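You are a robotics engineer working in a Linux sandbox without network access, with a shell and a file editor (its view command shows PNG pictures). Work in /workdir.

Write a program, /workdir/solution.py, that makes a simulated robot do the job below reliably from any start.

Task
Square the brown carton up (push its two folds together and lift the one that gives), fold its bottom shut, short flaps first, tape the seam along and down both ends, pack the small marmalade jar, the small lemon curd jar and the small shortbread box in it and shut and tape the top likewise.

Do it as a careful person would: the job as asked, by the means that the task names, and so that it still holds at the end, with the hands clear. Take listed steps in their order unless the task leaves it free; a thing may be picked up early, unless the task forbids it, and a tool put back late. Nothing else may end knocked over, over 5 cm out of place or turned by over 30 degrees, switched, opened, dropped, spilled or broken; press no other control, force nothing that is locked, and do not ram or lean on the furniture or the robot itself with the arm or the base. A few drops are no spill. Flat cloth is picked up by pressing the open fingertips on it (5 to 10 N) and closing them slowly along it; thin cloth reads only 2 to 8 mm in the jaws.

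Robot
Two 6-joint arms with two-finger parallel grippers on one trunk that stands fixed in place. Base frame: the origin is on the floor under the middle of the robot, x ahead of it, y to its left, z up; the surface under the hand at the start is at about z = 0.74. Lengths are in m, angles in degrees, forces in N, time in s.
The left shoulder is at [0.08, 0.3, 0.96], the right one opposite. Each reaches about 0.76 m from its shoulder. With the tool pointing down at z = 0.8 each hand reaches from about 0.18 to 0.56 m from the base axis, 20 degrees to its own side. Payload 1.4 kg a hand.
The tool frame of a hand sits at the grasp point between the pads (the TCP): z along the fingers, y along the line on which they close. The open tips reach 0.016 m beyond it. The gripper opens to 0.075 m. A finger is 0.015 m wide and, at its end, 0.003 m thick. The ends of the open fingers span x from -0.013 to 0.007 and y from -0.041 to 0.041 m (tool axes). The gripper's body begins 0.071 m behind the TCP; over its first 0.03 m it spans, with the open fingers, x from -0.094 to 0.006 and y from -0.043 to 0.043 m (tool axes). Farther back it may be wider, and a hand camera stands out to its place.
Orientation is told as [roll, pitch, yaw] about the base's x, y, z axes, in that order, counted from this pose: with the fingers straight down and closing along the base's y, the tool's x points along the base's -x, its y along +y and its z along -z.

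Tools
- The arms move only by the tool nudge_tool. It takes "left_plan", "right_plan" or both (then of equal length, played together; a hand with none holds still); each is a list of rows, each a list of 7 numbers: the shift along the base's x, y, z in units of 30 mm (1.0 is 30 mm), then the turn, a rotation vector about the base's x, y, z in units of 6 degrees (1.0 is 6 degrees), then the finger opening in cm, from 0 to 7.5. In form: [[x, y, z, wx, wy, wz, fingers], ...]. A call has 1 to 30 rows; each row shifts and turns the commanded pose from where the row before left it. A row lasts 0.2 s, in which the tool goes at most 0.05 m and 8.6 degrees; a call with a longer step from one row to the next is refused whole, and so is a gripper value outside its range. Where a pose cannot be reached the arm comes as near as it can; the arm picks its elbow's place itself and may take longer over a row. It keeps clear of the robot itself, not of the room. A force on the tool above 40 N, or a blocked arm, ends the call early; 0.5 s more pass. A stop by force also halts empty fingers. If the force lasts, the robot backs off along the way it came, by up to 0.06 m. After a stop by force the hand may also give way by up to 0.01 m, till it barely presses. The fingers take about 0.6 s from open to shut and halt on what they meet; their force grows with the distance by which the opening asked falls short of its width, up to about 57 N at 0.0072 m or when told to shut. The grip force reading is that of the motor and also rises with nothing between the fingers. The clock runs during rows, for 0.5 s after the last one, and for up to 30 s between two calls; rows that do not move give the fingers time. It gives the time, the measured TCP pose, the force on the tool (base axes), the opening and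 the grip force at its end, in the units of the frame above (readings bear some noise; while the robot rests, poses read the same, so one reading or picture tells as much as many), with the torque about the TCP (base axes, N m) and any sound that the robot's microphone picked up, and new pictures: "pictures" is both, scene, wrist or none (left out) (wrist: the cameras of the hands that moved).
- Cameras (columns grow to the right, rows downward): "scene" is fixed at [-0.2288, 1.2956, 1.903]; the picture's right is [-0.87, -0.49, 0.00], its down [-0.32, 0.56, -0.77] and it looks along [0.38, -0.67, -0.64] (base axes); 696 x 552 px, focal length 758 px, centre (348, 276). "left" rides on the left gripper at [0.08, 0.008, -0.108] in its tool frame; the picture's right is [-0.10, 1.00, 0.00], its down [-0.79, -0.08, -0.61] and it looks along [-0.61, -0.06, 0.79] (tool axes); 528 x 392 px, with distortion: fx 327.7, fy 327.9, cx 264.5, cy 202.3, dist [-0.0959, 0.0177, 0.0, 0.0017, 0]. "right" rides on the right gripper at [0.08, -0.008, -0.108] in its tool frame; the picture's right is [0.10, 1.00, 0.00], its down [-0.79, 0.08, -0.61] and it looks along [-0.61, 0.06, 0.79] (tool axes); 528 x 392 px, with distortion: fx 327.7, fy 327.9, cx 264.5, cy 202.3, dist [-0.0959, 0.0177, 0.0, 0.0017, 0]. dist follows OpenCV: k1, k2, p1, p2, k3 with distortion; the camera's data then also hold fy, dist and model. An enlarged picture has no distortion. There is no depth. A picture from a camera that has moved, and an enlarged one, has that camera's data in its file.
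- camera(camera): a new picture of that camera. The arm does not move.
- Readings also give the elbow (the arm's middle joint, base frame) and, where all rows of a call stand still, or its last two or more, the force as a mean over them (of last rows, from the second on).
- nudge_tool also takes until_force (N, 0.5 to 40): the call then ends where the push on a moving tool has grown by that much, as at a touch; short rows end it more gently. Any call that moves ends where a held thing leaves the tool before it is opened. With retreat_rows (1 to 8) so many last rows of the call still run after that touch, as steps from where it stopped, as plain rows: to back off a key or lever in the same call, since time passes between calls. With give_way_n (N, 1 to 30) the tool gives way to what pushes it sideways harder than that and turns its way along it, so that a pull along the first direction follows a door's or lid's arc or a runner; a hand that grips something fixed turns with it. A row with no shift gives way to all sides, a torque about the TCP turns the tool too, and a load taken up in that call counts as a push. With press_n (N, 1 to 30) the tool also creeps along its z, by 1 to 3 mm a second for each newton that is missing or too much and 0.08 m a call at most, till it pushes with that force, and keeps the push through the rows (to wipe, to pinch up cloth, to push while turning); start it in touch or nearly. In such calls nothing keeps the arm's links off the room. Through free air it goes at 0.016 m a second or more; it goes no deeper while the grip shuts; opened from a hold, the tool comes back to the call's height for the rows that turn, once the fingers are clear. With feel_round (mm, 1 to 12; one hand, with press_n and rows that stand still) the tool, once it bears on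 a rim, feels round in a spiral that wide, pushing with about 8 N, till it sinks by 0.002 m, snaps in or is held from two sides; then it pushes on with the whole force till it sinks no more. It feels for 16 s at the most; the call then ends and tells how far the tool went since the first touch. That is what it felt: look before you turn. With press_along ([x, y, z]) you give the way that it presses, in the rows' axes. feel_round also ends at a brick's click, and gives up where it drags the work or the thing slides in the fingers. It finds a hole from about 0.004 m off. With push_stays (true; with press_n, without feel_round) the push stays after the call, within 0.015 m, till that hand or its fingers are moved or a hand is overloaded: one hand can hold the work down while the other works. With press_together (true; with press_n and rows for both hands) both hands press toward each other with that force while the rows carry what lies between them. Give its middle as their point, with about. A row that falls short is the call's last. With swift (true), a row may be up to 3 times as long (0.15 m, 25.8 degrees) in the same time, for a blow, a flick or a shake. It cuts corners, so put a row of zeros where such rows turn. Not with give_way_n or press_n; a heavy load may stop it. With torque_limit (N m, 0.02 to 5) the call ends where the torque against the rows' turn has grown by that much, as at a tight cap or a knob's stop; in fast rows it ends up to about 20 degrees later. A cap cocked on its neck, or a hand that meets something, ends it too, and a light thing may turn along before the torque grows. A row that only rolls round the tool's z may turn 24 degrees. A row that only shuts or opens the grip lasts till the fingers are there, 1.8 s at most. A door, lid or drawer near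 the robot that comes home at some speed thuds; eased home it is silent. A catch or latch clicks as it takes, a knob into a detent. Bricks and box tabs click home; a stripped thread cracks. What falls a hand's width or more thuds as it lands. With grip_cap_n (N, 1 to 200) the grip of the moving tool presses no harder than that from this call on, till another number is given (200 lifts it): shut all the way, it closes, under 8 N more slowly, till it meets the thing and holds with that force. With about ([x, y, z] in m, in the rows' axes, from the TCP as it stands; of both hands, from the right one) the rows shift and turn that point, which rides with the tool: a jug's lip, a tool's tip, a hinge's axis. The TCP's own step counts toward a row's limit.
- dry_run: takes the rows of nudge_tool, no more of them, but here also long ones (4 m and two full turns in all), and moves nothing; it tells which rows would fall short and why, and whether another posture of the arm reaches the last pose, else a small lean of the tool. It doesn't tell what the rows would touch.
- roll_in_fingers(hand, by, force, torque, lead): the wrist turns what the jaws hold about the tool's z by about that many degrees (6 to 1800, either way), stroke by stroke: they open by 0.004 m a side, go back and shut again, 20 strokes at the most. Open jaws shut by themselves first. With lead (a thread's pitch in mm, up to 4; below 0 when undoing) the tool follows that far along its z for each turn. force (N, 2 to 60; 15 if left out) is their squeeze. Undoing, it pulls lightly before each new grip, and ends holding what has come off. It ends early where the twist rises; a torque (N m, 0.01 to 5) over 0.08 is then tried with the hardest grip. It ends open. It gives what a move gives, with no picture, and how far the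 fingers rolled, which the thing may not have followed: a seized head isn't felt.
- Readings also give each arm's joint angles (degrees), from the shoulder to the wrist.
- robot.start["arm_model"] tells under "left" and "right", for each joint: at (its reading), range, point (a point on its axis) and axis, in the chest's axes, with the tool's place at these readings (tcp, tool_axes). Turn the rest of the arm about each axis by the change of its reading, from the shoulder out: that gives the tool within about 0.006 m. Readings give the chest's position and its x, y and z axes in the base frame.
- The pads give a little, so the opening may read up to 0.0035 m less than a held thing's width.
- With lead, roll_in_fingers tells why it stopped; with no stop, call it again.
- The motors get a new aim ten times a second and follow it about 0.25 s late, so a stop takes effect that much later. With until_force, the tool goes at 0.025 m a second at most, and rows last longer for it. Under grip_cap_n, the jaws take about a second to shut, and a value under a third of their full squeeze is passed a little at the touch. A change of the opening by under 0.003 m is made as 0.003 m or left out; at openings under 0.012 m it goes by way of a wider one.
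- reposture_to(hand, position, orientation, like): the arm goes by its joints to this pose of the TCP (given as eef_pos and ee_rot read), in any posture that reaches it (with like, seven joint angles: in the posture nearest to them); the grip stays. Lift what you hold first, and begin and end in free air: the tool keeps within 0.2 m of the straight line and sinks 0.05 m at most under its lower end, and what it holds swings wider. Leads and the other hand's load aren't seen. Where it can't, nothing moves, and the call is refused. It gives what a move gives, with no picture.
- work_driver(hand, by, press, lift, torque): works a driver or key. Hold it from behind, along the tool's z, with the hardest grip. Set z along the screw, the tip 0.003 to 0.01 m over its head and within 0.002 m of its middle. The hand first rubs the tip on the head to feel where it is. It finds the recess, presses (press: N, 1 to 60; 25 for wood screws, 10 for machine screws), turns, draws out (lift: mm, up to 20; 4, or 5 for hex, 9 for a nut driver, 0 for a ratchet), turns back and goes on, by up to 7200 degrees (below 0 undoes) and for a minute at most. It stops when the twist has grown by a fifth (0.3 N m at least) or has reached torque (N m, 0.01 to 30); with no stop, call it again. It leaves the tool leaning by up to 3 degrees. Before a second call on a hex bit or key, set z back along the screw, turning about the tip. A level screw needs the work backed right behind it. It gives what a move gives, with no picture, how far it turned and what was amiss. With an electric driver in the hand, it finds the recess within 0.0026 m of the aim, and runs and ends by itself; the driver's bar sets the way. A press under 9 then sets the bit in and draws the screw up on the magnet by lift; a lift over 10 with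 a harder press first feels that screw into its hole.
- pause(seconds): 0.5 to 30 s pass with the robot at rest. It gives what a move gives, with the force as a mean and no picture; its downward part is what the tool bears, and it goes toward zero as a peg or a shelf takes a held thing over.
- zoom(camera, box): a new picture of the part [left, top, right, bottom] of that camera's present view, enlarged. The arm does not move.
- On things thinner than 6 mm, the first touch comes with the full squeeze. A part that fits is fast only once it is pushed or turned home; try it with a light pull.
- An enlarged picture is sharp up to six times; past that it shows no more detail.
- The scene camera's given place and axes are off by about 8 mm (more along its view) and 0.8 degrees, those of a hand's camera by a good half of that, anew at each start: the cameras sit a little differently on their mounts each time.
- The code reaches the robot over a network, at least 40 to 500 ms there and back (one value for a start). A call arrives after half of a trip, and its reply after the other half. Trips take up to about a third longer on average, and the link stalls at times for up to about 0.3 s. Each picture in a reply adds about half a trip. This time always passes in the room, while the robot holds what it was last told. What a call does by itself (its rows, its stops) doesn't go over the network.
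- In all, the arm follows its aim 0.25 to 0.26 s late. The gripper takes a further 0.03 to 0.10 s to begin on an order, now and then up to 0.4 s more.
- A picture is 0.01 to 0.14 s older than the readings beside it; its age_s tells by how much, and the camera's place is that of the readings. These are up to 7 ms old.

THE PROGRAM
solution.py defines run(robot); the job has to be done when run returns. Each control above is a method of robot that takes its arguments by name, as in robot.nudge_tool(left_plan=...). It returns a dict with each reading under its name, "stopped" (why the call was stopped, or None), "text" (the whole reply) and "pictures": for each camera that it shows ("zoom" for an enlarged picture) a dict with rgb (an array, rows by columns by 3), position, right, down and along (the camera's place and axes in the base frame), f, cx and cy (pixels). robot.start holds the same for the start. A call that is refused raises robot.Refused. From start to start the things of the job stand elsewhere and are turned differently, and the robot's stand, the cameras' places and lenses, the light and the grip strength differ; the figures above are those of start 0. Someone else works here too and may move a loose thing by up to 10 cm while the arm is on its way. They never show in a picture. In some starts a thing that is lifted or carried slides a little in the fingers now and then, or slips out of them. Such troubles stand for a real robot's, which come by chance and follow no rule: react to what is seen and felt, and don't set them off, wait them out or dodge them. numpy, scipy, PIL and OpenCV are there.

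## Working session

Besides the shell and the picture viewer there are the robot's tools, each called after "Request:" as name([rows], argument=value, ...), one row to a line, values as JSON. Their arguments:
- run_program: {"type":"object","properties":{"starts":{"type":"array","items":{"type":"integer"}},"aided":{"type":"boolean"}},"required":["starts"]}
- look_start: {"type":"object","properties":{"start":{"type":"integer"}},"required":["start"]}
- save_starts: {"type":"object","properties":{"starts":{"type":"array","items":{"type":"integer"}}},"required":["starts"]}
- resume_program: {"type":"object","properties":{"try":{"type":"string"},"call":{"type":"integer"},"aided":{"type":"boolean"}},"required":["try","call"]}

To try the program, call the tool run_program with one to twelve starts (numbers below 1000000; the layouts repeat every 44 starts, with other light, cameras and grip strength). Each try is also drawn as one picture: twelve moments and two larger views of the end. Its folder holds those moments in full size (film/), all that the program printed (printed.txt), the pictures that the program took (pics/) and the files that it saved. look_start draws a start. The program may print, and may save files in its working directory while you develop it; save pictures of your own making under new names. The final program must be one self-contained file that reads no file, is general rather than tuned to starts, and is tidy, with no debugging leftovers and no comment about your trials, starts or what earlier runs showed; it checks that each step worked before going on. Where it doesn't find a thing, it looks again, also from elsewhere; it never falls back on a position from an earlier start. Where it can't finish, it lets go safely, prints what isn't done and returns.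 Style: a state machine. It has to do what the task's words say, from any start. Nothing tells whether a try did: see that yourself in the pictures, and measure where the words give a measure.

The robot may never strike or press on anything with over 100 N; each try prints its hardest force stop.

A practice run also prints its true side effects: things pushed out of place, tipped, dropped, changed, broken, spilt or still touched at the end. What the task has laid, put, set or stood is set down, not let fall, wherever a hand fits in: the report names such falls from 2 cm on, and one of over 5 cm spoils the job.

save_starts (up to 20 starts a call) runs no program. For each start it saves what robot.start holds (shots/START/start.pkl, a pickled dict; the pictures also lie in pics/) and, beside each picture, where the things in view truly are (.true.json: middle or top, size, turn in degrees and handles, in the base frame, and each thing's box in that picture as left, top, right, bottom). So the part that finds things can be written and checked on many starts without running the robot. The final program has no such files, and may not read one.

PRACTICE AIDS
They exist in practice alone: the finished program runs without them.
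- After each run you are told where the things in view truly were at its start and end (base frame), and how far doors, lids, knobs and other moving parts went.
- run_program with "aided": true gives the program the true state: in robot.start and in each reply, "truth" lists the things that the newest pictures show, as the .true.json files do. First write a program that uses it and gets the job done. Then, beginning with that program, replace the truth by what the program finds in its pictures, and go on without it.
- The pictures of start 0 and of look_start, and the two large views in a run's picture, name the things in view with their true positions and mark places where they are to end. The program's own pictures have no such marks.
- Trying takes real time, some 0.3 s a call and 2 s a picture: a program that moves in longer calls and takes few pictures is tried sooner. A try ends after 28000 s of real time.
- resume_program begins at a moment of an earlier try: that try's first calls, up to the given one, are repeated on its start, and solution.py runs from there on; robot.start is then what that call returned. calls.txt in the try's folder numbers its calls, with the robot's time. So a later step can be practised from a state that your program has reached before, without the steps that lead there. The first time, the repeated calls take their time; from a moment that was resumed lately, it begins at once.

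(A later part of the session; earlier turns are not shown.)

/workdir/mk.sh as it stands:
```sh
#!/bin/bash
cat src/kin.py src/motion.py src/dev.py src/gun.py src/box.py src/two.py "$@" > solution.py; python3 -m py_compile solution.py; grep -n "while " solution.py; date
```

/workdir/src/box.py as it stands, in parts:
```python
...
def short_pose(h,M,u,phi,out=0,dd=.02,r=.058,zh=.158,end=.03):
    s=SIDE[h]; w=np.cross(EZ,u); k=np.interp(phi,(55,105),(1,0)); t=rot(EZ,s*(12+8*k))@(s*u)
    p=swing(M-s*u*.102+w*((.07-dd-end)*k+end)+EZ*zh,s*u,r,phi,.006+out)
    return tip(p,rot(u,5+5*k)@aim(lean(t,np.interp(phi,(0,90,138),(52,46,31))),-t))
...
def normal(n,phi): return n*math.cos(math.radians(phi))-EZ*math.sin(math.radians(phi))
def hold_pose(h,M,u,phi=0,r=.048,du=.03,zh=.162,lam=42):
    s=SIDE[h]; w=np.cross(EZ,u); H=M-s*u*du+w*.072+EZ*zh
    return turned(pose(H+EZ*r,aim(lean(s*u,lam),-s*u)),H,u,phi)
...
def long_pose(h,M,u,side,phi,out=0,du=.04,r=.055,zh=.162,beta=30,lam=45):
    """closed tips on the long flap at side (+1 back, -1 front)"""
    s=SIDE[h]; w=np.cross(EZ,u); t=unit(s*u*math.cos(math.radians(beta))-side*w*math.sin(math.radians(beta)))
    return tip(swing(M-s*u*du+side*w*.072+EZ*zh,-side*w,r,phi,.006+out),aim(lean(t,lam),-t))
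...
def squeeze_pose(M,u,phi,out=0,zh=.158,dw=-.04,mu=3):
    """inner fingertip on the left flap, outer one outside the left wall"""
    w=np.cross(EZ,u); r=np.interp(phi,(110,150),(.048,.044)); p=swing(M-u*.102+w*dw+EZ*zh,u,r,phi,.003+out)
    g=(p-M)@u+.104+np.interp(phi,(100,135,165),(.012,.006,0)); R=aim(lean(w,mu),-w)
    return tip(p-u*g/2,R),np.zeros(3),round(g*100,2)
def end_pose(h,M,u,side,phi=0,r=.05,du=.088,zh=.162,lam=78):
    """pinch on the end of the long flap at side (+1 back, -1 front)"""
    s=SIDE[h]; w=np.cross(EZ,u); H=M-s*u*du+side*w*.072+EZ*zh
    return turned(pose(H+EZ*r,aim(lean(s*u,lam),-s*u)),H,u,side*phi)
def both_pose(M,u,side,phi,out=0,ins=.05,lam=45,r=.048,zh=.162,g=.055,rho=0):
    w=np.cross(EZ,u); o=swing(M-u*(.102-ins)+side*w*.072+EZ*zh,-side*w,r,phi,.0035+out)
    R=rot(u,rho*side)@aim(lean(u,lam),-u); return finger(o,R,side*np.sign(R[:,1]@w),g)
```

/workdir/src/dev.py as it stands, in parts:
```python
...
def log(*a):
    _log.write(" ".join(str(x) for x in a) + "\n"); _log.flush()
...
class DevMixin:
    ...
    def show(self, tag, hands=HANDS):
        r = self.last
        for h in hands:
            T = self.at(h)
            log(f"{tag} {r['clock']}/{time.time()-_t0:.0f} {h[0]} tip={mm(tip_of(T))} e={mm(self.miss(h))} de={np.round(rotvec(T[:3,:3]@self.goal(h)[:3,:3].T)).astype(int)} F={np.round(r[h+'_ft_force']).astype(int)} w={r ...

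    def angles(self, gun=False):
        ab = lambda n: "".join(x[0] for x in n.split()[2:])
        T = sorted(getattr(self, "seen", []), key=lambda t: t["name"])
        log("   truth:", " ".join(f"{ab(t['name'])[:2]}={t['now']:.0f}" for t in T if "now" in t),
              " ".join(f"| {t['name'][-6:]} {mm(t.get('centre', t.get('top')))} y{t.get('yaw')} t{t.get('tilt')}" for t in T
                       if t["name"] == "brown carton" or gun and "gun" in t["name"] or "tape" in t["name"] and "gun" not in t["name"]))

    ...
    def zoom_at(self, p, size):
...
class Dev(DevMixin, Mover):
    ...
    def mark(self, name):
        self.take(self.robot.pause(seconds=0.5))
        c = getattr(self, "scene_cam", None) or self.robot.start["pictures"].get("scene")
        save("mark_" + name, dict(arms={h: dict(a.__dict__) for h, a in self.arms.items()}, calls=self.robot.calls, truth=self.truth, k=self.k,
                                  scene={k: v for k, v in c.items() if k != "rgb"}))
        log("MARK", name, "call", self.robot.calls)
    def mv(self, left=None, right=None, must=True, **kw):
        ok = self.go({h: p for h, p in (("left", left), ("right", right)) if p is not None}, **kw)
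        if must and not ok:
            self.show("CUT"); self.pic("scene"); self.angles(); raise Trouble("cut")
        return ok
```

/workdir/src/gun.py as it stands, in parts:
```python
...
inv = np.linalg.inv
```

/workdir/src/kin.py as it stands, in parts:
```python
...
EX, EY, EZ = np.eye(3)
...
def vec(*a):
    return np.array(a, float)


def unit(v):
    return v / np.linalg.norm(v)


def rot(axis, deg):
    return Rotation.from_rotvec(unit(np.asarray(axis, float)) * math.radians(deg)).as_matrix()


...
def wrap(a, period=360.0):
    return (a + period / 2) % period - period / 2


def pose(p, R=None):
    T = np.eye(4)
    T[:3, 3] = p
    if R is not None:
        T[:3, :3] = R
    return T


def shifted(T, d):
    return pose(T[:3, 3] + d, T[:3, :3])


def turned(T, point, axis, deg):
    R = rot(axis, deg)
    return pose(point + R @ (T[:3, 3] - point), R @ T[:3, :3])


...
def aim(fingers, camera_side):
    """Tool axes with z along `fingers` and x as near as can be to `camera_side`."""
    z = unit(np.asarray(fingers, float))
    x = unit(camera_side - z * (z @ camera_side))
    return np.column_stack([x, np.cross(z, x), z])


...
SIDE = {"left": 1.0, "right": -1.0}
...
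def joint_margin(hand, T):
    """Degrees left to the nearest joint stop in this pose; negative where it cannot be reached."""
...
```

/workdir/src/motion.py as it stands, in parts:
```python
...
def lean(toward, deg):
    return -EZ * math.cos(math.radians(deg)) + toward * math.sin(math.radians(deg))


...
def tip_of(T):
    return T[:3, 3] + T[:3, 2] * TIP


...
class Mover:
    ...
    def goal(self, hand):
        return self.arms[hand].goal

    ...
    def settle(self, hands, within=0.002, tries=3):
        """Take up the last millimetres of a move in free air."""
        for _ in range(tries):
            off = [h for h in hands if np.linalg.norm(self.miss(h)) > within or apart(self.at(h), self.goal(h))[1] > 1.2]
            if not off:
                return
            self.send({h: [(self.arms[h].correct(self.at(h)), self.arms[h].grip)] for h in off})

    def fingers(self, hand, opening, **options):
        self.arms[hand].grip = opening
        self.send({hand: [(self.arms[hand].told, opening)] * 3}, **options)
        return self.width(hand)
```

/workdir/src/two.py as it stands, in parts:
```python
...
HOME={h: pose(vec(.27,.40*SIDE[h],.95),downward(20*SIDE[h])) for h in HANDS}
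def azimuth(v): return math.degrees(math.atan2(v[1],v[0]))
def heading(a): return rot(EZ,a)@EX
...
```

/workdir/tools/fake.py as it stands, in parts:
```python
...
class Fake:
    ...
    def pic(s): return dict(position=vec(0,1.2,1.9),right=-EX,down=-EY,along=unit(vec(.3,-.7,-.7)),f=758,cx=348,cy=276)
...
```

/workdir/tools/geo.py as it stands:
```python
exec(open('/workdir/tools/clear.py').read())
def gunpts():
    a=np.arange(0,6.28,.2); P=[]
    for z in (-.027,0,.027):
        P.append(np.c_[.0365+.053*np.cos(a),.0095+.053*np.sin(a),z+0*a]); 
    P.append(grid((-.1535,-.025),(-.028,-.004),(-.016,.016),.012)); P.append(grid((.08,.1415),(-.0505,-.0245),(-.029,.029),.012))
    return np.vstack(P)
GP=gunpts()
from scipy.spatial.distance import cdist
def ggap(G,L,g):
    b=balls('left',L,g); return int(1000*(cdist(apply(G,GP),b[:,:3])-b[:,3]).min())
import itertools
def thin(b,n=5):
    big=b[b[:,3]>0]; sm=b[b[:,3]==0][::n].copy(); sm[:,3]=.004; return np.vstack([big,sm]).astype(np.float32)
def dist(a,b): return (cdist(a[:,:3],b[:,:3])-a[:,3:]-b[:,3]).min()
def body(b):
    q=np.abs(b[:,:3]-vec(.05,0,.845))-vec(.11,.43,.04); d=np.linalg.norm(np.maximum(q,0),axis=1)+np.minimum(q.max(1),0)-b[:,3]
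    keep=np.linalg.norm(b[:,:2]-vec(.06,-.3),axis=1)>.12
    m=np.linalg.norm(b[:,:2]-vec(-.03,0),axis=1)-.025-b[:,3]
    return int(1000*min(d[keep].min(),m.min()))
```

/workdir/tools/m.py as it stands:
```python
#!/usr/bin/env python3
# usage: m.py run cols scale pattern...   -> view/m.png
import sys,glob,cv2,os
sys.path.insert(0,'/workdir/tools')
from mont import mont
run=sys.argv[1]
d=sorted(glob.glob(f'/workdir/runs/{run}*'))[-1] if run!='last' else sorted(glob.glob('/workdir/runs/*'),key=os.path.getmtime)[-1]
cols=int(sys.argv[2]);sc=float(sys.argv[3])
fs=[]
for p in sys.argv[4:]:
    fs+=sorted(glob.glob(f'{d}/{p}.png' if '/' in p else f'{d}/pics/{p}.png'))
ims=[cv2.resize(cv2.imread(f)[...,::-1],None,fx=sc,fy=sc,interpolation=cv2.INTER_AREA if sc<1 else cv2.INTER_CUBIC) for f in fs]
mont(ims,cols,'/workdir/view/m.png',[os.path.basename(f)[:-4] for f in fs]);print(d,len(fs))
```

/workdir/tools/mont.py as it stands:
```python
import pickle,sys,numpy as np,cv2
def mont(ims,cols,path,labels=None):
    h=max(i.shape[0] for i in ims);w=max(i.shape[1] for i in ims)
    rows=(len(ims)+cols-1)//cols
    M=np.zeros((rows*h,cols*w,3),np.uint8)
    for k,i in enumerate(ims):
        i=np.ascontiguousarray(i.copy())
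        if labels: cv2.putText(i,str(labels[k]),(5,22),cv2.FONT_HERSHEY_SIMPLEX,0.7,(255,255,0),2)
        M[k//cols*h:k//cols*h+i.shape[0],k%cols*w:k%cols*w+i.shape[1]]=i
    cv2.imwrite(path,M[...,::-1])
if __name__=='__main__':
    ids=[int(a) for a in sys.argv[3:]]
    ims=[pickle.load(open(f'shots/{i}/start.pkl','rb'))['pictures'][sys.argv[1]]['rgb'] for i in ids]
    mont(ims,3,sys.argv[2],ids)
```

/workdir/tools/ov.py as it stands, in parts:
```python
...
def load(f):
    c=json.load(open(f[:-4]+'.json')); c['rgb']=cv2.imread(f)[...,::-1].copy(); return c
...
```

```bash
cd /workdir && cat > exp/p1.py <<'E'
DZ=-.0675
def box(d,M=None,a=-85):
    if type(d.robot._r).__name__!='Fake':
        T=d.truth; c=vec(*T['carton']['centre']); u=heading(T['carton']['yaw']); M=c-.072*np.cross(EZ,u); a=azimuth(u if u[1]<0 else -u)
    u=heading(a); return vec(M[0],M[1],.74+DZ),u,np.cross(EZ,u)
def pack(d,h,X,G,size,M,u,stations,axis):
    w=np.cross(EZ,u); rel=inv(X)@G; a=d.arms[h]; k=lambda p,**kw: d.mv(**{h:p},**kw)
    k([shifted(G,EZ*.12),shifted(G,EZ*.035)],grip=7.5,free=True,step=.04,deg=8); d.settle([h]); k(G,step=.015); d.fingers(h,0,grip_cap_n=30); d.show('grip',[h]); a.load=1.2
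    R0=np.c_[u,w,EZ] if h=='right' else np.c_[-w,u,EZ]
    def P(s,t,z,tilt=0,out=0):
        p=vec(M[0],M[1],.74)+u*s+w*t+EZ*z; T=pose(p,rot(axis,tilt)@R0)@rel
        return turned(T,T[:3,3],np.cross(unit((T[:3,3]-vec(.06,.3*SIDE[h],0))*vec(1,1,0)),EZ),out)
    over=P(*stations[0]); k([turned(shifted(G,EZ*.16),G[:3,3]+EZ*.16,np.cross(unit((G[:3,3]-vec(.06,.3*SIDE[h],0))*vec(1,1,0)),EZ),stations[0][4]),over],step=.035,deg=7,free=True); d.settle([h],.003,1)
    k([P(*s) for s in stations[1:-1]],step=.015); d.show('in',[h]); d.zoom_at(M+EZ*.15,.4); d.angles()
    T=P(*stations[-1]); k(T,step=.008); a.load=0; k((T,-EZ*2)); d.show('down',[h]); d.zoom_at(M+EZ*.15,.4); d.angles()
    k(T,grip=size*100+.8,rest=2,grip_cap_n=200); up=rot(axis,stations[-1][3])@EZ
    s=stations[1]; k([shifted(T,up*.04),P(*s),P(*stations[0])],step=.025,through=True); d.pic(h); d.angles()
    log([ (t['name'],t['centre'],t.get('tilt'),t.get('yaw')) for t in getattr(d,'seen',[]) if 'small' in t['name']])
def flaps(d,M,u,w,name='top'):
    l=['left']; r=['right']; real=type(d.robot._r).__name__!='Fake'
    def look(tag):
        d.show(tag); d.zoom_at(M+EZ*.15,.45); d.angles(); return box(d,M,azimuth(u))
    H=hold_pose('right',M,u,r=.045,du=.045,lam=42)
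    d.mv(right=[shifted(H,u*.06+EZ*.07),shifted(H,u*.04+EZ*.045)],grip=6,free=True,step=.04,deg=8); d.settle(r,.003,1); d.mv(right=H,step=.02); d.fingers('right',0); d.mv(right=(H,-EZ*4)); M,u,w=look('held')
    P=lambda h,phi,f=0,**k: (short_pose(h,M,u,phi,**{'end':.045,**k}),f*normal(SIDE[h]*u,phi))
    d.mv(left=[shifted(P('left',0,out=.06)[0],EZ*.03),P('left',0,out=.02)],grip=0,step=.04,deg=8,free=True); d.settle(l,.003,1)
    d.mv(left=[P('left',0),P('left',15,2)]+[P('left',a,3) for a in (30,45,60,75,90,100)],step=.012); look('L100')
    d.mv(left=[P('left',75,out=.01),shifted(P('left',50,out=.02)[0],EZ*.02-u*.06)],step=.03)
    G=d.goal('right'); d.mv(right=G); d.fingers('right',6)
    d.mv(right=[turned(shifted(G,u*.06+EZ*.05),G[:3,3]+EZ*.05,u,25),pose(G[:3,3]+u*.15+EZ*.03-w*.03,aim(lean(w,45),-w))]); M,u,w=look('free')
    Z=lambda phi,f=0,**k: (lambda z: (z[0],-EZ*f,z[2]))(squeeze_pose(M,u,phi,**k))
    up=lambda z,v: (shifted(z[0],v),0*EZ,z[2])
    d.mv(left=[up(Z(50),EZ*.04-u*.04),up(Z(50),EZ*.025)],free=True); d.settle(l,.003,1)
    d.mv(left=[Z(50),Z(70,2),Z(90,3),Z(105,3),Z(120,3),Z(135,3)],step=.012); look('135')
    d.mv(left=[Z(150,1),Z(160),Z(172)],step=.004,rest=2); look('squeezed')
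    d.mv(left=[Z(150),Z(130),Z(105),up(Z(80),EZ*.01),up(Z(80),EZ*.06-u*.04)],step=.02,through=True); M,u,w=look('out'); d.mark('over'); assert not real or d.truth[f'carton right {name} flap']['now']>80
    H=lambda a: end_pose('left',M,u,1,a,lam=74,du=.085)
    d.mv(left=[shifted(H(0),-H(0)[:3,2]*.07)],grip=5,free=True); d.settle(l,.003,1)
    d.mv(left=H(0),step=.02); d.fingers('left',0); d.mv(left=(H(0),-EZ*4)); M,u,w=look('held')
    P=lambda h,phi,f=0,**k: (short_pose(h,M,u,phi,dd=.07,end=-.005,**k),f*normal(SIDE[h]*u,phi))
    d.mv(right=[shifted(P('right',0,out=.05)[0],EZ*.02),P('right',0,out=.02)],grip=0,free=True); d.settle(r,.003,1)
    d.mv(right=[P('right',0),P('right',15,1)]+[P('right',a,2+a/35) for a in (30,45,60,75,90,100)],step=.015); look('R98')
    d.mv(left=[(H(a),-EZ*5) for a in (15,30,44)],step=.012)
    G=d.goal('right'); d.mv(right=[shifted(G,EZ*.03-w*.015),shifted(G,EZ*.085-w*.015+u*.01),shifted(G,EZ*.09-w*.08+u*.07)],step=.03); M,u,w=look('twist'); d.mark('twisted')
    Q=lambda phi,f=0,**k: (long_pose('right',M,u,-1,phi,du=.01,lam=50,**k),f*normal(w,phi))
    H1=shifted(turned(d.goal('left'),M,EZ,-70-azimuth(u)),(vec(.385,-.05,0)-M)*vec(1,1,0))
    d.mv(left=(H1,-EZ*2.5),step=.01,deg=3); d.mv(left=(H1,-EZ*5)); M,u=vec(.385,-.05,M[2]),heading(-70); M,u,w=look('moved'); H=lambda a: turned(H1,M+w*.072+EZ*.162,u,a-44)
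    d.mv(left=(H(44),-EZ*5),right=[shifted(Q(0,out=.025)[0],EZ*.03),Q(0,out=.02)]); d.settle(r,.003,1)
    def brace(T,q,press):
        F=-w*(q[1]@w)*.8; return T,np.r_[F-EZ*press,np.cross((tip_of(q[0])-tip_of(T))*vec(1,1,0),F)]
    qs=[Q(a,f) for a,f in ((0,0),(15,3),(30,5),(45,6),(60,7),(75,8),(90,11))]
    d.mv(left=[brace(H(44),q,7) for q in qs],right=qs,step=.012); look('front90'); assert not real or d.truth[f'carton front {name} flap']['now']>80
    d.mv(left=[(H(64),-EZ*5),(H(36),-EZ*1)],step=.012); d.mv(left=H(36),grip=3,rest=2); d.mv(left=shifted(H(36),-H(36)[:3,2]*.055)); M,u,w=look('off'); d.mark('front')
    A=lambda *a,lam=52,**k: both_pose(M,u,1,*a,r=.05,g=.046,ins=.04,lam=lam,**k)
    d.mv(left=[(shifted(A(30,.02),-u*.08+EZ*.03),0*EZ,4.6),shifted(A(30,.015),EZ*.02),A(30,.01)],free=True); d.settle(l,.003,1)
    G=d.goal('right')
    d.mv(left=[(A(a,rho=-10),normal(-w,a)*f) for a,f in ((30,1),(45,5),(60,7),(75,9))],right=[(G,-EZ*10+w*f) for f in (0,2,3,2)],step=.012)
    d.mv(left=[(A(90,rho=-8),-EZ*11-w*2),(A(90),-EZ*16)],right=(G,-EZ*8),step=.012); look('A90')
    G=d.goal('right'); d.mv(right=[shifted(G,EZ*.03),pose(vec(.42,-.3,.95),aim(lean(EX,20),-EX))]); d.mv(left=(A(90,lam=35),-EZ*15),deg=3); M,u,w=look('one'); d.mark('shut')
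    assert not real or min(d.truth[f'carton {n} {name} flap']['now'] for n in ('front','back'))>80
    return M,u,w
def run(robot):
    d=Dev(robot,('066','upright')); M,u,w=box(d,vec(.378,0,0)); real=type(robot).__name__!='Fake'
    G=d.goal('right'); d.mv(right=G); d.fingers('right',6); d.mv(right=[turned(shifted(G,u*.05+EZ*.06),G[:3,3]+EZ*.06,u,20),pose(G[:3,3]+u*.15+EZ*.05,aim(lean(w,20),-w))])
    d.zoom_at(M+EZ*.15,.45); M,u,w=box(d,M)
    X=pose(vec(.574,-.13,.74),rot(EZ,68+180)); G=pose(X[:3,3]+EZ*.036,aim(lean(-X[:3,0],0),X[:3,0]))
    pack(d,'right',X,G,.05,M,u,[(.025,0,.186,0,14),(.025,0,.12,0,0),(.025,.005,.03,0,0),(.035,.034,.013,10,0)],u)
    d.mv(right=HOME['right'],step=.045,deg=8); M,u,w=box(d,M); d.mark('bread')
    for p,s in ((vec(.397,.376,.74),.066),(vec(.524,.442,.74),.012)):
        o=unit((p-vec(.06,.3,0))*vec(1,1,0)); X=pose(p,rot(EZ,azimuth(-o))); G=pose(p+EZ*.054,aim(lean(o,10),-o)); e=min(0,s-.035)
        pack(d,'left',X,G,.052,M,u,[(e,-.015,.186,0,6),(e,-.015,.11,0,0),(e,-.04,.085,0,0),(e,-.04,.022,0,0),(s,-.04,.02,-12,0),(s,-.04,.013,-12,0)],w); M,u,w=box(d,M)
    d.mv(left=HOME['left'],step=.045,deg=8); d.zoom_at(M+EZ*.15,.45); M,u,w=box(d,M); d.mark('packed')
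    M,u,w=flaps(d,M,u,w)
E
./mk.sh exp/p1.py; python3 tools/fake.py
```

```text
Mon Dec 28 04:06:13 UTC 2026Traceback (most recent call last):
  File "/workdir/tools/fake.py", line 42, in <module>
    R=Fake(T,W); R.fake=True; runpy.run_path('/workdir/solution.py')['run'](R); print('end t',round(R.t))
                              ~~~~~~~~~~~~~~~~~~~~~~~~~~~~~~~~~~~~~~~~~~~~~^^^
  File "/workdir/solution.py", line 667, in run
    pack(d,'right',X,G,.05,M,u,[(.025,0,.186,0,14),(.025,0,.12,0,0),(.025,.005,.03,0,0),(.035,.034,.013,10,0)],u)
    ~~~~^^^^^^^^^^^^^^^^^^^^^^^^^^^^^^^^^^^^^^^^^^^^^^^^^^^^^^^^^^^^^^^^^^^^^^^^^^^^^^^^^^^^^^^^^^^^^^^^^^^^^^^^^
  File "/workdir/solution.py", line 608, in pack
    k([shifted(G,EZ*.12),shifted(G,EZ*.035)],grip=7.5,free=True,step=.04,deg=8); d.settle([h]); k(G,step=.015); d.fingers(h,0,grip_cap_n=30); d.show('grip',[h]); a.load=1.2
    ~^^^^^^^^^^^^^^^^^^^^^^^^^^^^^^^^^^^^^^^^^^^^^^^^^^^^^^^^^^^^^^^^^^^^^^^^^^
  File "/workdir/solution.py", line 607, in <lambda>
    w=np.cross(EZ,u); rel=inv(X)@G; a=d.arms[h]; k=lambda p,**kw: d.mv(**{h:p},**kw)
                                                                  ~~~~^^^^^^^^^^^^^^
  File "/workdir/solution.py", line 430, in mv
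    ok = self.go({h: p for h, p in (("left", left), ("right", right)) if p is not None}, **kw)
  File "/workdir/solution.py", line 326, in go
    self.arms[h].joints(T)
    ~~~~~~~~~~~~~~~~~~~^^^
  File "/workdir/solution.py", line 208, in joints
    raise Trouble(f"the {self.hand} hand cannot reach {np.round(T[:3, 3], 3)}")
<run_path>.Trouble: the right hand cannot reach [ 0.535 -0.144  0.907]
```

```bash
cd /workdir && cat > /tmp/a.py <<'E'
exec(open('/workdir/src/kin.py').read())
import json,glob
for s in range(44):
    T={}
    for f in glob.glob(f'/workdir/shots/{s}/pics/*.true.json'):
        for t in json.load(open(f))['things']: T[t['name']]=t
    o=f'{s:2d}'
    for n,k in (('small marmalade jar','M'),('small lemon curd jar','L'),('small shortbread box','S'),('red tape gun','G'),('brown carton','C')):
        t=T.get(n)
        if not t: o+=f' {k} ?'; continue
        c=np.array(t['centre']); h=1 if k in 'ML' else -1; d=c[:2]-(.06,.3*h); r=np.hypot(*d)
        if k=='C':
            u=rot(EZ,t['yaw'])@EX; c=c+.07*u
        o+=f' {k} {c[0]*100:2.0f},{c[1]*100:3.0f}'+(f' r{r*100:2.0f}' if k!='C' else '')+(f' d{wrap(t["yaw"]-math.degrees(math.atan2(d[1],d[0])),180):3.0f}' if k=='S' else f' y{t["yaw"]:4.0f}' if k in 'GC' else '')+' |'
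    t=T.get('carton leaflet'); print(o, t and (np.round(np.array(t['centre'][:2])*100).astype(int),t['yaw']))
for z in (.776,.794,.83,.9,.96,1.0):
    print(z,[(l,max([r for r in range(20,90) if joint_margin('left',pose(vec(.06+r/100,.3,z),aim(lean_:=(-EZ*math.cos(math.radians(l))+EX*math.sin(math.radians(l))),-EX)))>4],default=0)) for l in (0,10,20,30,40,50,60)])
E
python3 /tmp/a.py
```

```text
 0 M 46, 47 r44 | L 31, 44 r28 | S 25,-12 r26 d-40 | G 46,-30 r40 y  12 | C 39, 10 y -84 | None
 1 M 41, 29 r35 | L 57, 19 r52 | S 43,-31 r37 d-24 | G 44,-44 r41 y   3 | C 41, -8 y -84 | None
 2 M 46, 41 r42 | L 31, 41 r27 | S 49,-15 r45 d-29 | G 41,-32 r35 y   9 | C 31,  5 y -80 | (array([68, 19]), -95.0)
 3 M 47, 40 r42 | L 27, 47 r27 | S 29,-14 r28 d -3 | G ? C 39, 14 y-119 | None
 4 M 59, 25 r53 | L 45, 41 r40 | S 34,-20 r30 d-41 | G 42,-36 r37 y  10 | C ? None
 5 M 41, 29 r35 | L 61, 21 r55 | S 54,-32 r48 d 10 | G ? C 39, -4 y-108 | None
 6 M 26, 32 r20 | L 54, 28 r48 | S 45,-17 r41 d-24 | G 37,-35 r31 y -14 | C 42, 12 y -76 | None
 7 M 42, 27 r36 | L 43, 37 r37 | S 45,-22 r40 d-40 | G ? C 48,  3 y -99 | None
 8 M 58,  8 r56 | L 44, 24 r39 | S 44,-23 r39 d-20 | G 44,-36 r39 y   6 | C 39, -0 y -78 | (array([76,  4]), -88.0)
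 9 M 47, 24 r41 | L 67, 22 r62 | S 44,-26 r39 d 50 | G 50,-44 r46 y   9 | C 46, -2 y -73 | None
10 M 54, 33 r48 | L 64, -4 r67 | S 52,-24 r47 d-27 | G 56,-41 r51 y   3 | C 44,  1 y -89 | None
11 M 34, 34 r29 | L 45, 31 r39 | S 41,-20 r37 d-14 | G 40,-36 r34 y   6 | C 44,  7 y -54 | None
12 M 42, 42 r38 | L 70, 32 r64 | S 44,-20 r40 d-15 | G ? C 38, 11 y-102 | None
13 M 60, 29 r54 | L 47, 21 r42 | S 62,-11 r60 d-78 | G ? C 39, -3 y -83 | None
14 M 26, 29 r20 | L 38, 28 r32 | S 47,-23 r42 d -4 | G 43,-39 r38 y   9 | C 25,  0 y-118 | (array([61,  6]), -107.0)
15 M 28, 38 r23 | L 32, 30 r26 | S 46,-17 r42 d -5 | G 36,-36 r31 y  15 | C 42,  7 y -92 | (array([69, 14]), -95.0)
16 M 51, 27 r45 | L 32, 32 r26 | S 47,-18 r43 d  0 | G 40,-33 r34 y   6 | C 43,  2 y -77 | None
17 M 40, 38 r35 | L 52, 44 r49 | S 57,-13 r54 d 50 | G 53,-29 r47 y   3 | C 41,  0 y -95 | None
18 M 55, 35 r49 | L 58, 22 r52 | S 41,-31 r35 d  5 | G ? C 45, -4 y-100 | None
19 M 23, 24 r18 | L 42, 38 r37 | S 26,-13 r26 d-12 | G ? C 37,  8 y-102 | None
20 M 59, 36 r54 | L 43, 26 r38 | S 42,-14 r39 d-52 | G ? C 40,  9 y  14 | None
21 M 31, 39 r27 | L 42, 38 r37 | S 46,-14 r43 d-24 | G 47,-27 r41 y   8 | C 46, 10 y -95 | None
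22 M 36, 29 r30 | L 23, 15 r22 | S 39,-36 r34 d 50 | G 29,-53 r32 y   7 | C 28,-11 y -74 | (array([57, -1]), -95.0)
23 M 39, 21 r34 | L 57, 24 r51 | S 33,-36 r28 d  0 | G ? C 37, -2 y-101 | (array([ 71, -20]), -99.0)
24 M 38, 33 r32 | L 54, 26 r48 | S 45,-20 r41 d-12 | G ? C 35,  2 y-116 | None
25 M 59,  6 r58 | L 49, 15 r46 | S 36,-33 r30 d 16 | G ? C 41,-10 y -90 | None
26 M 55, 28 r49 | L 43, 30 r37 | S 53,-20 r48 d 16 | G 53,-35 r47 y   0 | C 41,  6 y -82 | None
27 M 39, 20 r34 | L 49, 21 r44 | S 52,-33 r46 d 20 | G 43,-47 r41 y   6 | C 37, -7 y -74 | (array([69,  2]), -89.0)
28 M 28, 22 r24 | L 64, 26 r58 | S 36,-28 r30 d -4 | G ? C 34, -2 y -88 | (array([60, -2]), -95.0)
29 M 46, 12 r43 | L 59, 21 r54 | S 44,-33 r39 d 19 | G 54,-51 r52 y  13 | C 47,-11 y -14 | None
30 M 29, 27 r23 | L 36, 27 r31 | S 37,-21 r33 d-61 | G 35,-43 r31 y   4 | C 46,  3 y -86 | (array([71,  7]), -90.0)
31 M 39, 18 r35 | L 30, 23 r25 | S 36,-34 r30 d  7 | G ? C 35,-12 y -93 | None
32 M 37, 25 r32 | L 59, 31 r53 | S 51,-22 r45 d-37 | G ? C 50,  0 y -95 | None
33 M 66, 19 r61 | L 55, 20 r50 | S 55,-31 r49 d 14 | G ? C 42, -6 y-108 | None
34 M 45, 39 r40 | L 27, 43 r24 | S 28, -6 r33 d 39 | G 36,-32 r30 y   6 | C 31, 18 y -78 | (array([64,  5]), -97.0)
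35 M 36, 16 r33 | L 46, 20 r41 | S 36,-22 r31 d-23 | G 42,-48 r40 y   3 | C ? None
36 M 31, 33 r25 | L 40, 31 r34 | S 26,-16 r25 d-26 | G 34,-36 r29 y  25 | C 28,  9 y-113 | (array([56,  0]), -104.0)
37 M 38, 32 r32 | L 43, 21 r38 | S 39,-30 r33 d-21 | G ? C 49, -4 y -78 | None
38 M 43, 45 r40 | L 63, 34 r57 | S 44,-12 r42 d-45 | G ? C 45, 16 y -85 | None
39 M 56, 28 r50 | L 57, 38 r52 | S 39,-17 r36 d-34 | G ? C 41,  7 y -80 | None
40 M 26, 38 r22 | L 44, 34 r38 | S 30,-16 r28 d-32 | G 39,-28 r33 y   7 | C 38,  7 y -84 | (array([66, 21]), -85.0)
41 M 38, 17 r35 | L 41, 31 r35 | S 43,-30 r37 d 22 | G ? C 35, -7 y-119 | None
42 M 28, 18 r25 | L 42, 16 r39 | S 26,-28 r20 d 45 | G 30,-48 r30 y  -4 | C ? (array([63,  2]), -85.0)
43 M 28, 19 r25 | L 44, 28 r39 | S 29,-34 r23 d  9 | G 44,-52 r44 y  -4 | C 31,-11 y-107 | (array([64,  0]), -96.0)
0.776 [(0, 48), (10, 52), (20, 56), (30, 61), (40, 65), (50, 68), (60, 71)]
0.794 [(0, 48), (10, 52), (20, 56), (30, 60), (40, 65), (50, 68), (60, 71)]
0.83 [(0, 47), (10, 51), (20, 56), (30, 60), (40, 64), (50, 68), (60, 71)]
0.9 [(0, 44), (10, 49), (20, 53), (30, 58), (40, 62), (50, 67), (60, 70)]
0.96 [(0, 39), (10, 46), (20, 51), (30, 55), (40, 60), (50, 65), (60, 69)]
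1.0 [(0, 32), (10, 42), (20, 48), (30, 53), (40, 58), (50, 63), (60, 67)]
```

View /workdir/view/lay0.png

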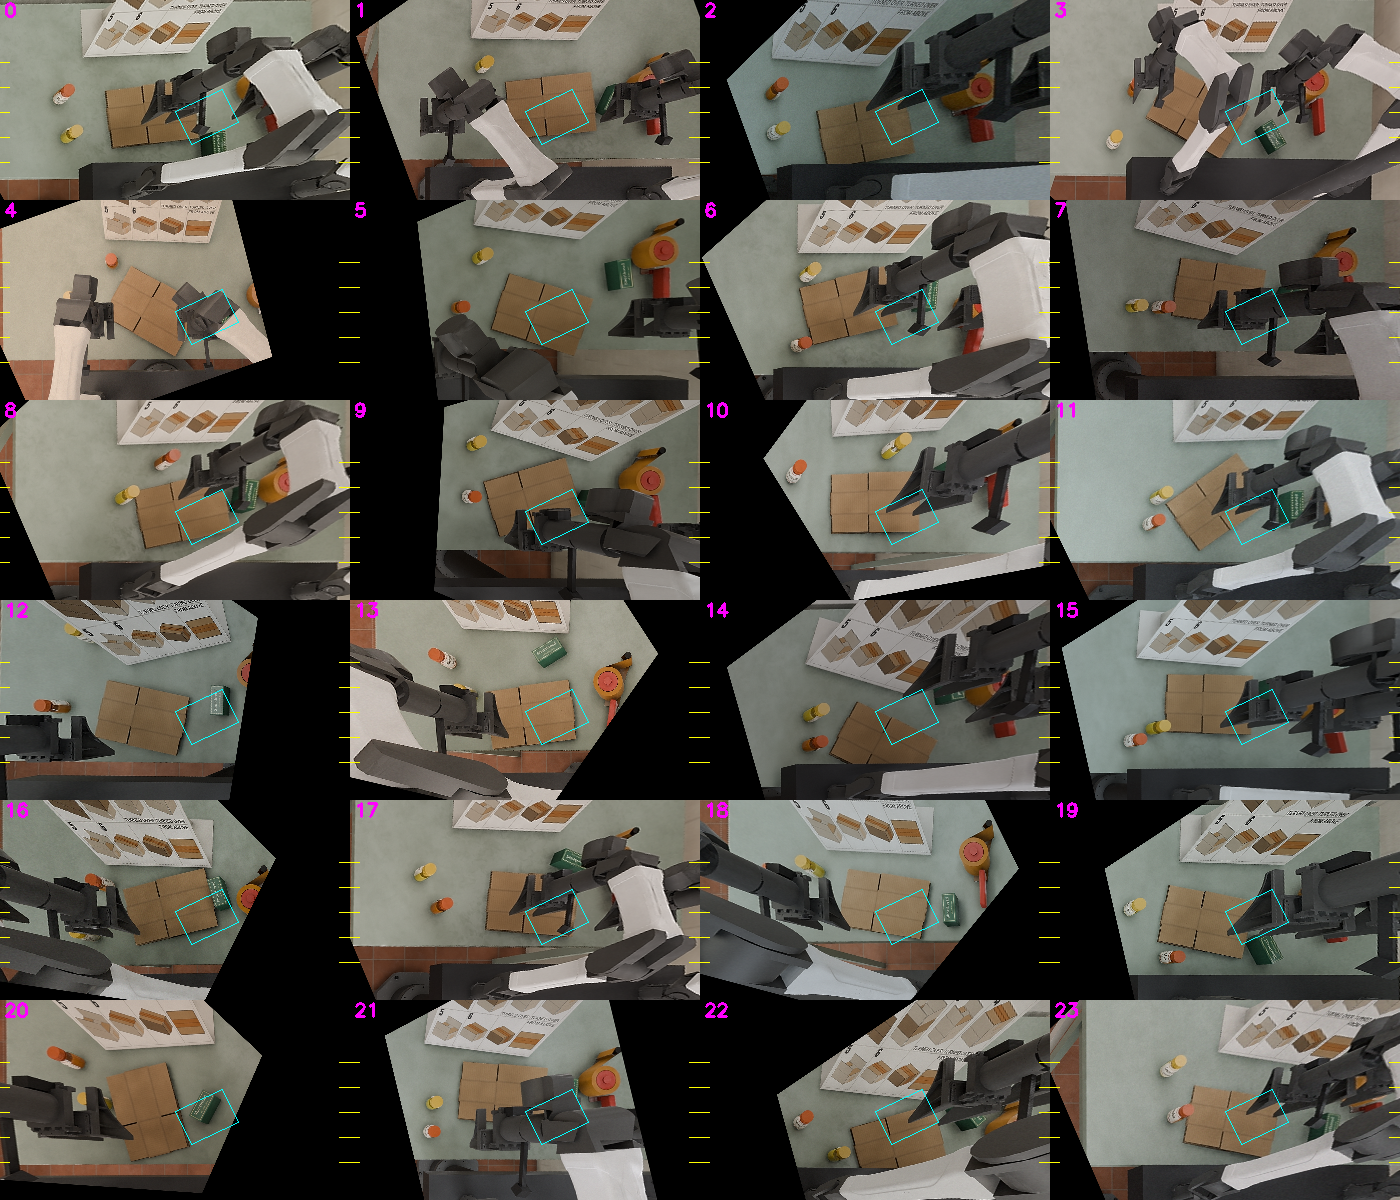

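```bash
cd /workdir && python3 - <<'E'
s=open('exp/p1.py').read()
s=s.replace('''def pack(''','''def outward(h,p): return unit((p-vec(.06,.3*SIDE[h],0))*vec(1,1,0))
def eased(h,T,margin=5):
    p=T[:3,3]; axis=np.cross(outward(h,p),EZ)
    return next((U for U in (turned(T,p,axis,a) for a in range(0,70,2)) if joint_margin(h,U)>=margin),T)
def pack(''',1)
s=s.replace("k([shifted(G,EZ*.12),shifted(G,EZ*.035)]","k([eased(h,shifted(G,EZ*.12)),eased(h,shifted(G,EZ*.035))]")
s=s.replace("return turned(T,T[:3,3],np.cross(unit((T[:3,3]-vec(.06,.3*SIDE[h],0))*vec(1,1,0)),EZ),out)","return eased(h,T)")
s=s.replace("k([turned(shifted(G,EZ*.16),G[:3,3]+EZ*.16,np.cross(unit((G[:3,3]-vec(.06,.3*SIDE[h],0))*vec(1,1,0)),EZ),stations[0][4]),over]","k([eased(h,shifted(G,EZ*.05)),eased(h,shifted(G,EZ*.18)),over]")
s=s.replace("""    X=pose(vec(.574,-.13,.74),rot(EZ,68+180)); G=pose(X[:3,3]+EZ*.036,aim(lean(-X[:3,0],0),X[:3,0]))
""","""    X=pose(vec(.574,-.13,.74),rot(EZ,68+180)); G=eased('right',pose(X[:3,3]+EZ*.03,aim(-EZ,X[:3,0]))); pitch=math.degrees(math.atan2(-G[:3,2]@X[:3,0],-G[2,2])); log('pitch',pitch,G)
    d.mv(right=[eased('right',shifted(G,EZ*.1)),eased('right',shifted(G,EZ*.035))],grip=7.5,free=True); d.settle(['right']); d.mv(right=G,step=.015); d.fingers('right',0,grip_cap_n=30); d.show('grip',['right'])
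    X=pose(vec(.44,-.23,.74),rot(EZ,200)); T=pose(X[:3,3]+EZ*.03,aim(lean(-X[:3,0],pitch),X[:3,0]))
    d.mv(right=[eased('right',shifted(G,EZ*.04)),shifted(T,EZ*.04),T]); d.fingers('right',7.5,grip_cap_n=200); d.mv(right=shifted(T,EZ*.07)); d.pic('right')
    if real: t=d.truth['shortbread box']; log(t); X=pose(vec(*t['centre'][:2],.74),rot(EZ,200+wrap(t['yaw']-200,180)))
    G=pose(X[:3,3]+EZ*.036,aim(-EZ,X[:3,0]))
""")
open('exp/p1.py','w').write(s)
E
./mk.sh exp/p1.py; python3 tools/fake.py
```

```text
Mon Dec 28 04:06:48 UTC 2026
t=61 {'l': 3} gap 269 body 132 z 80 pack:617 run:680 row 16/17 l q=[44 38 50 84 98 51]
t=85 {'l': 3} gap 288 body 113 z 82 pack:617 run:680 row 5/19 l q=[-17  51  28  83  90   2]
t=171 {'l': 0} gap 95 body 0 z 30 flaps:657 run:682 row 2/10 l q=[ 36  39 158 -88  70 -60]
end t 187
```

```bash
cd /workdir && sed -i 's/shifted(A(30,.02),-u\*.08+EZ\*.03)/shifted(A(30,.02),-u*.045+EZ*.045)/' exp/p1.py && ./mk.sh exp/p1.py; python3 tools/fake.py -v | tail -32
```

```text
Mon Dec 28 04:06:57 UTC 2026
t=119 {'r': 44} gap 129 body 181 z 110 flaps:633 run:682 
t=120 {'r': 45} gap 126 body 182 z 120 fingers:345 flaps:633 run:682 
t=126 {'r': 43} gap 141 body 125 z 142 flaps:634 run:682 
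t=130 {'l': 25} gap 149 body 117 z 152 flaps:637 run:682 
t=131 {'l': 26} gap 152 body 155 z 155 settle:341 flaps:637 run:682 
t=134 {'l': 29} gap 143 body 74 z 53 flaps:638 run:682 
t=136 {'l': 46} gap 151 body 70 z 46 flaps:639 run:682 
t=138 {'l': 25} gap 144 body 80 z 64 flaps:640 run:682 
t=143 {'l': 12} gap 199 body 116 z 104 flaps:642 run:682 
t=144 {'l': 14} gap 290 body 227 z 99 settle:341 flaps:642 run:682 
t=146 {'l': 15} gap 228 body 220 z 80 flaps:643 run:682 
t=147 {'l': 19} gap 226 body 220 z 80 fingers:345 flaps:643 run:682 
t=148 {'l': 20} gap 232 body 216 z 67 flaps:643 run:682 
t=152 {'r': 36} gap 204 body 114 z 139 flaps:645 run:682 
t=153 {'r': 39} gap 201 body 164 z 149 settle:341 flaps:645 run:682 
t=156 {'r': 37} gap 130 body 145 z 61 flaps:646 run:682 
t=158 {'l': 23} gap 119 body 82 z 42 flaps:647 run:682 
t=161 {'r': 39} gap 120 body 110 z 90 flaps:648 run:682 
t=162 {'l': 11} gap 151 body 40 z 42 flaps:651 run:682 
t=163 {'l': 15} gap 153 body 37 z 39 flaps:651 run:682 
t=165 {'l': 15, 'r': 33} gap 123 body 37 z 39 flaps:652 run:682 
t=168 {'l': 16, 'r': 36} gap 106 body 31 z 25 flaps:656 run:682 
t=171 {'l': 0} gap 95 body 0 z 30 flaps:657 run:682 row 2/10 l q=[ 36  39 158 -88  70 -60]
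t=172 {'l': 18} gap 89 body 71 z 75 flaps:657 run:682 
t=173 {'l': 12} gap 115 body 64 z 78 flaps:657 run:682 
t=176 {'l': 17} gap 73 body 92 z 100 flaps:659 run:682 
t=177 {'l': 53} gap 73 body 155 z 147 settle:341 flaps:659 run:682 
t=179 {'l': 46, 'r': 43} gap 63 body 82 z 53 flaps:661 run:682 
t=181 {'l': 38, 'r': 43} gap 64 body 58 z 30 flaps:662 run:682 
t=185 {'r': 37} gap 97 body 129 z 93 flaps:663 run:682 
t=187 {'l': 41} gap 253 body 63 z 29 flaps:663 run:682 
end t 187
```

```bash
cd /workdir && sed -i 's/d.mv(left=\[(H(64),-EZ\*5),(H(36),-EZ\*1)\],step=.012); d.mv(left=H(36),grip=3,rest=2); d.mv(left=shifted(H(36),-H(36)\[:3,2\]\*.055))/d.mv(left=(H(25),-EZ*1),step=.012); d.mv(left=H(25),grip=3,rest=2); d.mv(left=shifted(H(25),-H(25)[:3,2]*.055))/; s/for a,f in ((30,1),(45,5),(60,7),(75,9))\],right=\[(G,-EZ\*10+w\*f) for f in (0,2,3,2)\]/for a,f in ((22,0),(32,2),(45,5),(60,7),(75,9))],right=[(G,-EZ*10+w*f) for f in (0,0,2,3,2)]/; s/A(30,/A(22,/g' exp/p1.py && ./mk.sh exp/p1.py; python3 tools/fake.py
```

```text
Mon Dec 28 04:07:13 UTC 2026
t=61 {'l': 3} gap 269 body 132 z 80 pack:617 run:680 row 16/17 l q=[44 38 50 84 98 51]
t=85 {'l': 3} gap 288 body 113 z 82 pack:617 run:680 row 5/19 l q=[-17  51  28  83  90   2]
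end t 186
```

Request:
resume_program(try="066_start17", call=244, aided=true)

```text
start 17: the program crashed; ended at 524 s after 60 calls; force stops 0; side effects: none; picture: runs/067_start17/film.png
truly, at the start (base frame, m): brown carton middle [0.421, 0.073, 0.742], turned -95.0 degrees; small marmalade jar middle [0.397, 0.376, 0.771], turned 36.0 degrees; brown carton inside top [0.382, 0.076, 0.813], turned -95.0 degrees; small lemon curd jar middle [0.524, 0.442, 0.771], turned 104.0 degrees; small shortbread box middle [0.574, -0.13, 0.76], turned 68.0 degrees; brown carton back bottom flap middle [0.329, -0.06, 0.751], turned to 0.0 degrees (shut 90.0, open 0.0); brown carton left bottom flap middle [0.346, 0.109, 0.748], turned to 0.0 degrees (shut 90.0, open 0.0); brown carton back wall middle [0.41, -0.067, 0.751], turned to 178.0 degrees (shut 90.0, open 0.0); brown carton front bottom flap middle [0.34, 0.079, 0.742], turned to 0.0 degrees (shut 90.0, open 0.0); brown carton left wall middle [0.424, 0.103, 0.748], turned to 2.0 degrees (shut 90.0, open 0.0); brown carton back top flap middle [0.491, -0.073, 0.751], turned to 0.0 degrees (shut 90.0, open 0.0); brown carton left top flap middle [0.501, 0.097, 0.748], turned to 0.0 degrees (shut 90.0, open 0.0); brown carton front top flap middle [0.502, 0.066, 0.742], turned to 0.0 degrees (shut 90.0, open 0.0); red tape gun middle [0.532, -0.289, 0.769], turned 3.0 degrees
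truly, at the end (base frame, m): brown carton middle [0.31, -0.013, 0.787], turned 95.0 degrees; small marmalade jar middle [0.345, -0.084, 0.778], turned 29.0 degrees; brown carton inside top [0.381, -0.007, 0.748], turned 95.0 degrees; small lemon curd jar middle [0.339, -0.029, 0.777], turned 84.0 degrees; small shortbread box middle [0.41, -0.046, 0.767], turned 96.0 degrees; brown carton front top flap middle [0.311, -0.013, 0.869], turned to 1.1 degrees (shut 90.0, open 0.0); brown carton front bottom flap middle [0.345, -0.01, 0.742], turned to 90.0 degrees (shut 90.0, open 0.0); brown carton left bottom flap middle [0.387, -0.071, 0.745], turned to 89.7 degrees (shut 90.0, open 0.0); brown carton left wall middle [0.391, -0.106, 0.787], turned to 88.3 degrees (shut 90.0, open 0.0); brown carton back bottom flap middle [0.417, 0.0, 0.742], turned to 90.0 degrees (shut 90.0, open 0.0); brown carton back wall middle [0.453, 0.004, 0.787], turned to 91.7 degrees (shut 90.0, open 0.0); brown carton left top flap middle [0.391, -0.107, 0.865], turned to -1.5 degrees (shut 90.0, open 0.0); brown carton back top flap middle [0.452, 0.004, 0.869], turned to 1.3 degrees (shut 90.0, open 0.0); brown carton right bottom flap middle [0.376, 0.061, 0.745], turned to 89.7 degrees (shut 90.0, open 0.0); brown carton right wall middle [0.372, 0.097, 0.787], turned to 88.3 degrees (shut 90.0, open 0.0); brown carton right top flap middle [0.371, 0.097, 0.865], turned to -0.0 degrees (shut 90.0, open 0.0)
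truly, parts that move: brown carton back bottom flap turns from 90 (shut) to 0 (open) degrees: 0 at the start, 0 to 90.3 on the way, 90 at the end; brown carton left bottom flap turns from 90 (shut) to 0 (open) degrees: 0 at the start, 0 to 89.7 on the way, 89.7 at the end; brown carton back wall turns from 90 (shut) to 0 (open) degrees: 178 at the start, 91.6 to 178 on the way, 91.7 at the end; brown carton front bottom flap turns from 90 (shut) to 0 (open) degrees: 0 at the start, 0 to 90.2 on the way, 90 at the end; brown carton left wall turns from 90 (shut) to 0 (open) degrees: 2 at the start, 2 to 88.4 on the way, 88.3 at the end; brown carton back top flap turns from 90 (shut) to 0 (open) degrees: 0 at the start, -7.7 to 2.1 on the way, 1.3 at the end; brown carton left top flap turns from 90 (shut) to 0 (open) degrees: 0 at the start, -1.8 to 0 on the way, -1.5 at the end; brown carton front top flap turns from 90 (shut) to 0 (open) degrees: 0 at the start, 0 to 1.2 on the way, 1.1 at the end
Traceback (most recent call last):
  File "solution.py", line 680, in run
    pack(d,'left',X,G,.052,M,u,[(e,-.015,.186,0,6),(e,-.015,.11,0,0),(e,-.04,.085,0,0),(e,-.04,.022,0,0),(s,-.04,.02,-12,0),(s,-.04,.013,-12,0)],w); M,u,w=box(d,M)
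    ~~~~^^^^^^^^^^^^^^^^^^^^^^^^^^^^^^^^^^^^^^^^^^^^^^^^^^^^^^^^^^^^^^^^^^^^^^^^^^^^^^^^^^^^^^^^^^^^^^^^^^^^^^^^^^^^^^^^^^^^^^^^^^^^^^^^^^^^^^^^^^^
  File "solution.py", line 619, in pack
    T=P(*stations[-1]); k(T,step=.008); a.load=0; k((T,-EZ*2)); d.show('down',[h]); d.zoom_at(M+EZ*.15,.4); d.angles()
                                                  ~^^^^^^^^^^^
  File "solution.py", line 611, in <lambda>
    w=np.cross(EZ,u); rel=inv(X)@G; a=d.arms[h]; k=lambda p,**kw: d.mv(**{h:p},**kw)
                                                                  ~~~~^^^^^^^^^^^^^^
  File "solution.py", line 432, in mv
    self.show("CUT"); self.pic("scene"); self.angles(); raise Trouble("cut")
                                                        ^^^^^^^^^^^^^^^^^^^^
<run_path>.Trouble: cut
```

```bash
cd /workdir && ./L | cut -c1-260; ls runs/067*/pics | grep png | tr '\n' ' '
```

```text
pitch 7.82809066716956 [[-0.3612 -0.9114  0.1974  0.574 ]
 [-0.9227  0.3798  0.0653 -0.13  ]
 [-0.1345 -0.1586 -0.9781  0.77  ]
 [ 0.      0.      0.      1.    ]]
grip 439.9/313 r tip=[ 586 -124  754] e=[9 5 0] de=[ 1 -2  0] F=[8 4 6] w=52.0
{'name': 'small shortbread box', 'centre': [0.442, -0.23, 0.76], 'size': [0.11, 0.05, 0.04], 'yaw': 20.0, 'tilt': 0, 'foot_top_z': [0.74, 0.78]}
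grip 454.2/336 r tip=[ 450 -227  760] e=[8 3 0] de=[ 1 -2  0] F=[-1  0  5] w=49.0
in 462.8/352 r tip=[391 -21 792] e=[6 7 2] de=[ 1 -1  1] F=[0 2 2] w=49.0
   truth: bb=90 bt=2 bw=92 fb=90 ft=1 lb=90 lt=0 lw=88 rb=90 rt=-0 rw=88 | carton [306  -9 787] y94.0 t90
down 465.5/359 r tip=[408 -31 773] e=[-3  5  0] de=[1 1 1] F=[4 7 4] w=49.0
   truth: bb=90 bt=1 bw=92 fb=90 ft=1 lb=90 lt=0 lw=88 rb=90 rt=-0 rw=88 | carton [314  -9 787] y93.0 t90
   truth: bb=90 bt=1 bw=92 fb=90 ft=1 lb=90 lt=0 lw=88 rb=90 rt=-0 rw=88 | carton [314  -8 788] y93.0 t90
[('small marmalade jar', [0.397, 0.376, 0.771], 0, 36.0), ('small lemon curd jar', [0.524, 0.442, 0.771], 0, 104.0), ('small shortbread box', [0.413, -0.045, 0.767], 0, 94.0)]
MARK bread call 275
grip 484.8/388 l tip=[405 379 776] e=[ 5  2 -2] de=[ 1 -1 -1] F=[-3 -1  4] w=40.1
in 494.3/404 l tip=[356 -68 801] e=[ 4 -4  4] de=[-1 -1  1] F=[-7  9 -1] w=40.1
   truth: bb=90 bt=1 bw=92 fb=90 ft=1 lb=90 lt=0 lw=88 rb=90 rt=-0 rw=88 | carton [313 -10 788] y94.0 t90
down 496.4/409 l tip=[355 -68 788] e=[ 3 -3 -2] de=[-1 -1  1] F=[-2  3  5] w=40.1
   truth: bb=90 bt=1 bw=92 fb=90 ft=1 lb=90 lt=0 lw=88 rb=90 rt=-0 rw=88 | carton [313 -10 787] y94.0 t90
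   truth: bb=90 bt=1 bw=92 fb=90 ft=1 lb=90 lt=-2 lw=88 rt=-0 rw=88 | carton [312 -12 787] y94.0 t90
[('small marmalade jar', [0.345, -0.083, 0.778], 0, 28.0), ('small lemon curd jar', [0.524, 0.442, 0.771], 0, 104.0), ('small shortbread box', [0.411, -0.046, 0.767], 0, 96.0)]
grip 511.8/433 l tip=[537 448 787] e=[10  5  9] de=[ 2 -3  0] F=[-5  0  3] w=36.4
in 521.5/450 l tip=[354 -17 797] e=[ 7 -3  0] de=[ 0 -1  1] F=[ 7 -8 -2] w=36.4
   truth: bb=90 bt=1 bw=92 fb=90 ft=1 lb=90 lt=-2 lw=88 rb=90 rt=-0 rw=88 | carton [311 -13 787] y95.0 t90
   >> 524.1 stopped in row 1 (left hand): the held thing left the tool; the commanded pose is now the measured one ['stopped in row 1 (left hand): the held thing left the tool; the commanded pose is now the measured one']
CUT 524.1/457 l tip=[363 -24 797] e=[0 0 0] de=[0 0 0] F=[ 1 -1  1] w=0.0
CUT 524.1/457 r tip=[ 271 -400  933] e=[ 1  0 -1] de=[ 0 -1  0] F=[ 0 -1  0] w=57.8
   truth: bb=90 bt=1 bw=92 fb=90 ft=1 lb=90 lt=-2 lw=88 rb=90 rt=-0 rw=88 | carton [310 -13 787] y95.0 t90
301_zoom.png 312_right.png 322_zoom.png 325_zoom.png 328_right.png 341_zoom.png 344_zoom.png 347_left.png 358_zoom.png 361_scene.png 
```

```bash
cd /workdir && python3 tools/m.py last 3 0.66 '312_right' '325_zoom' '328_right' '344_zoom' '347_left' '358_zoom'
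```

```text
/workdir/runs/067_start17 6
```

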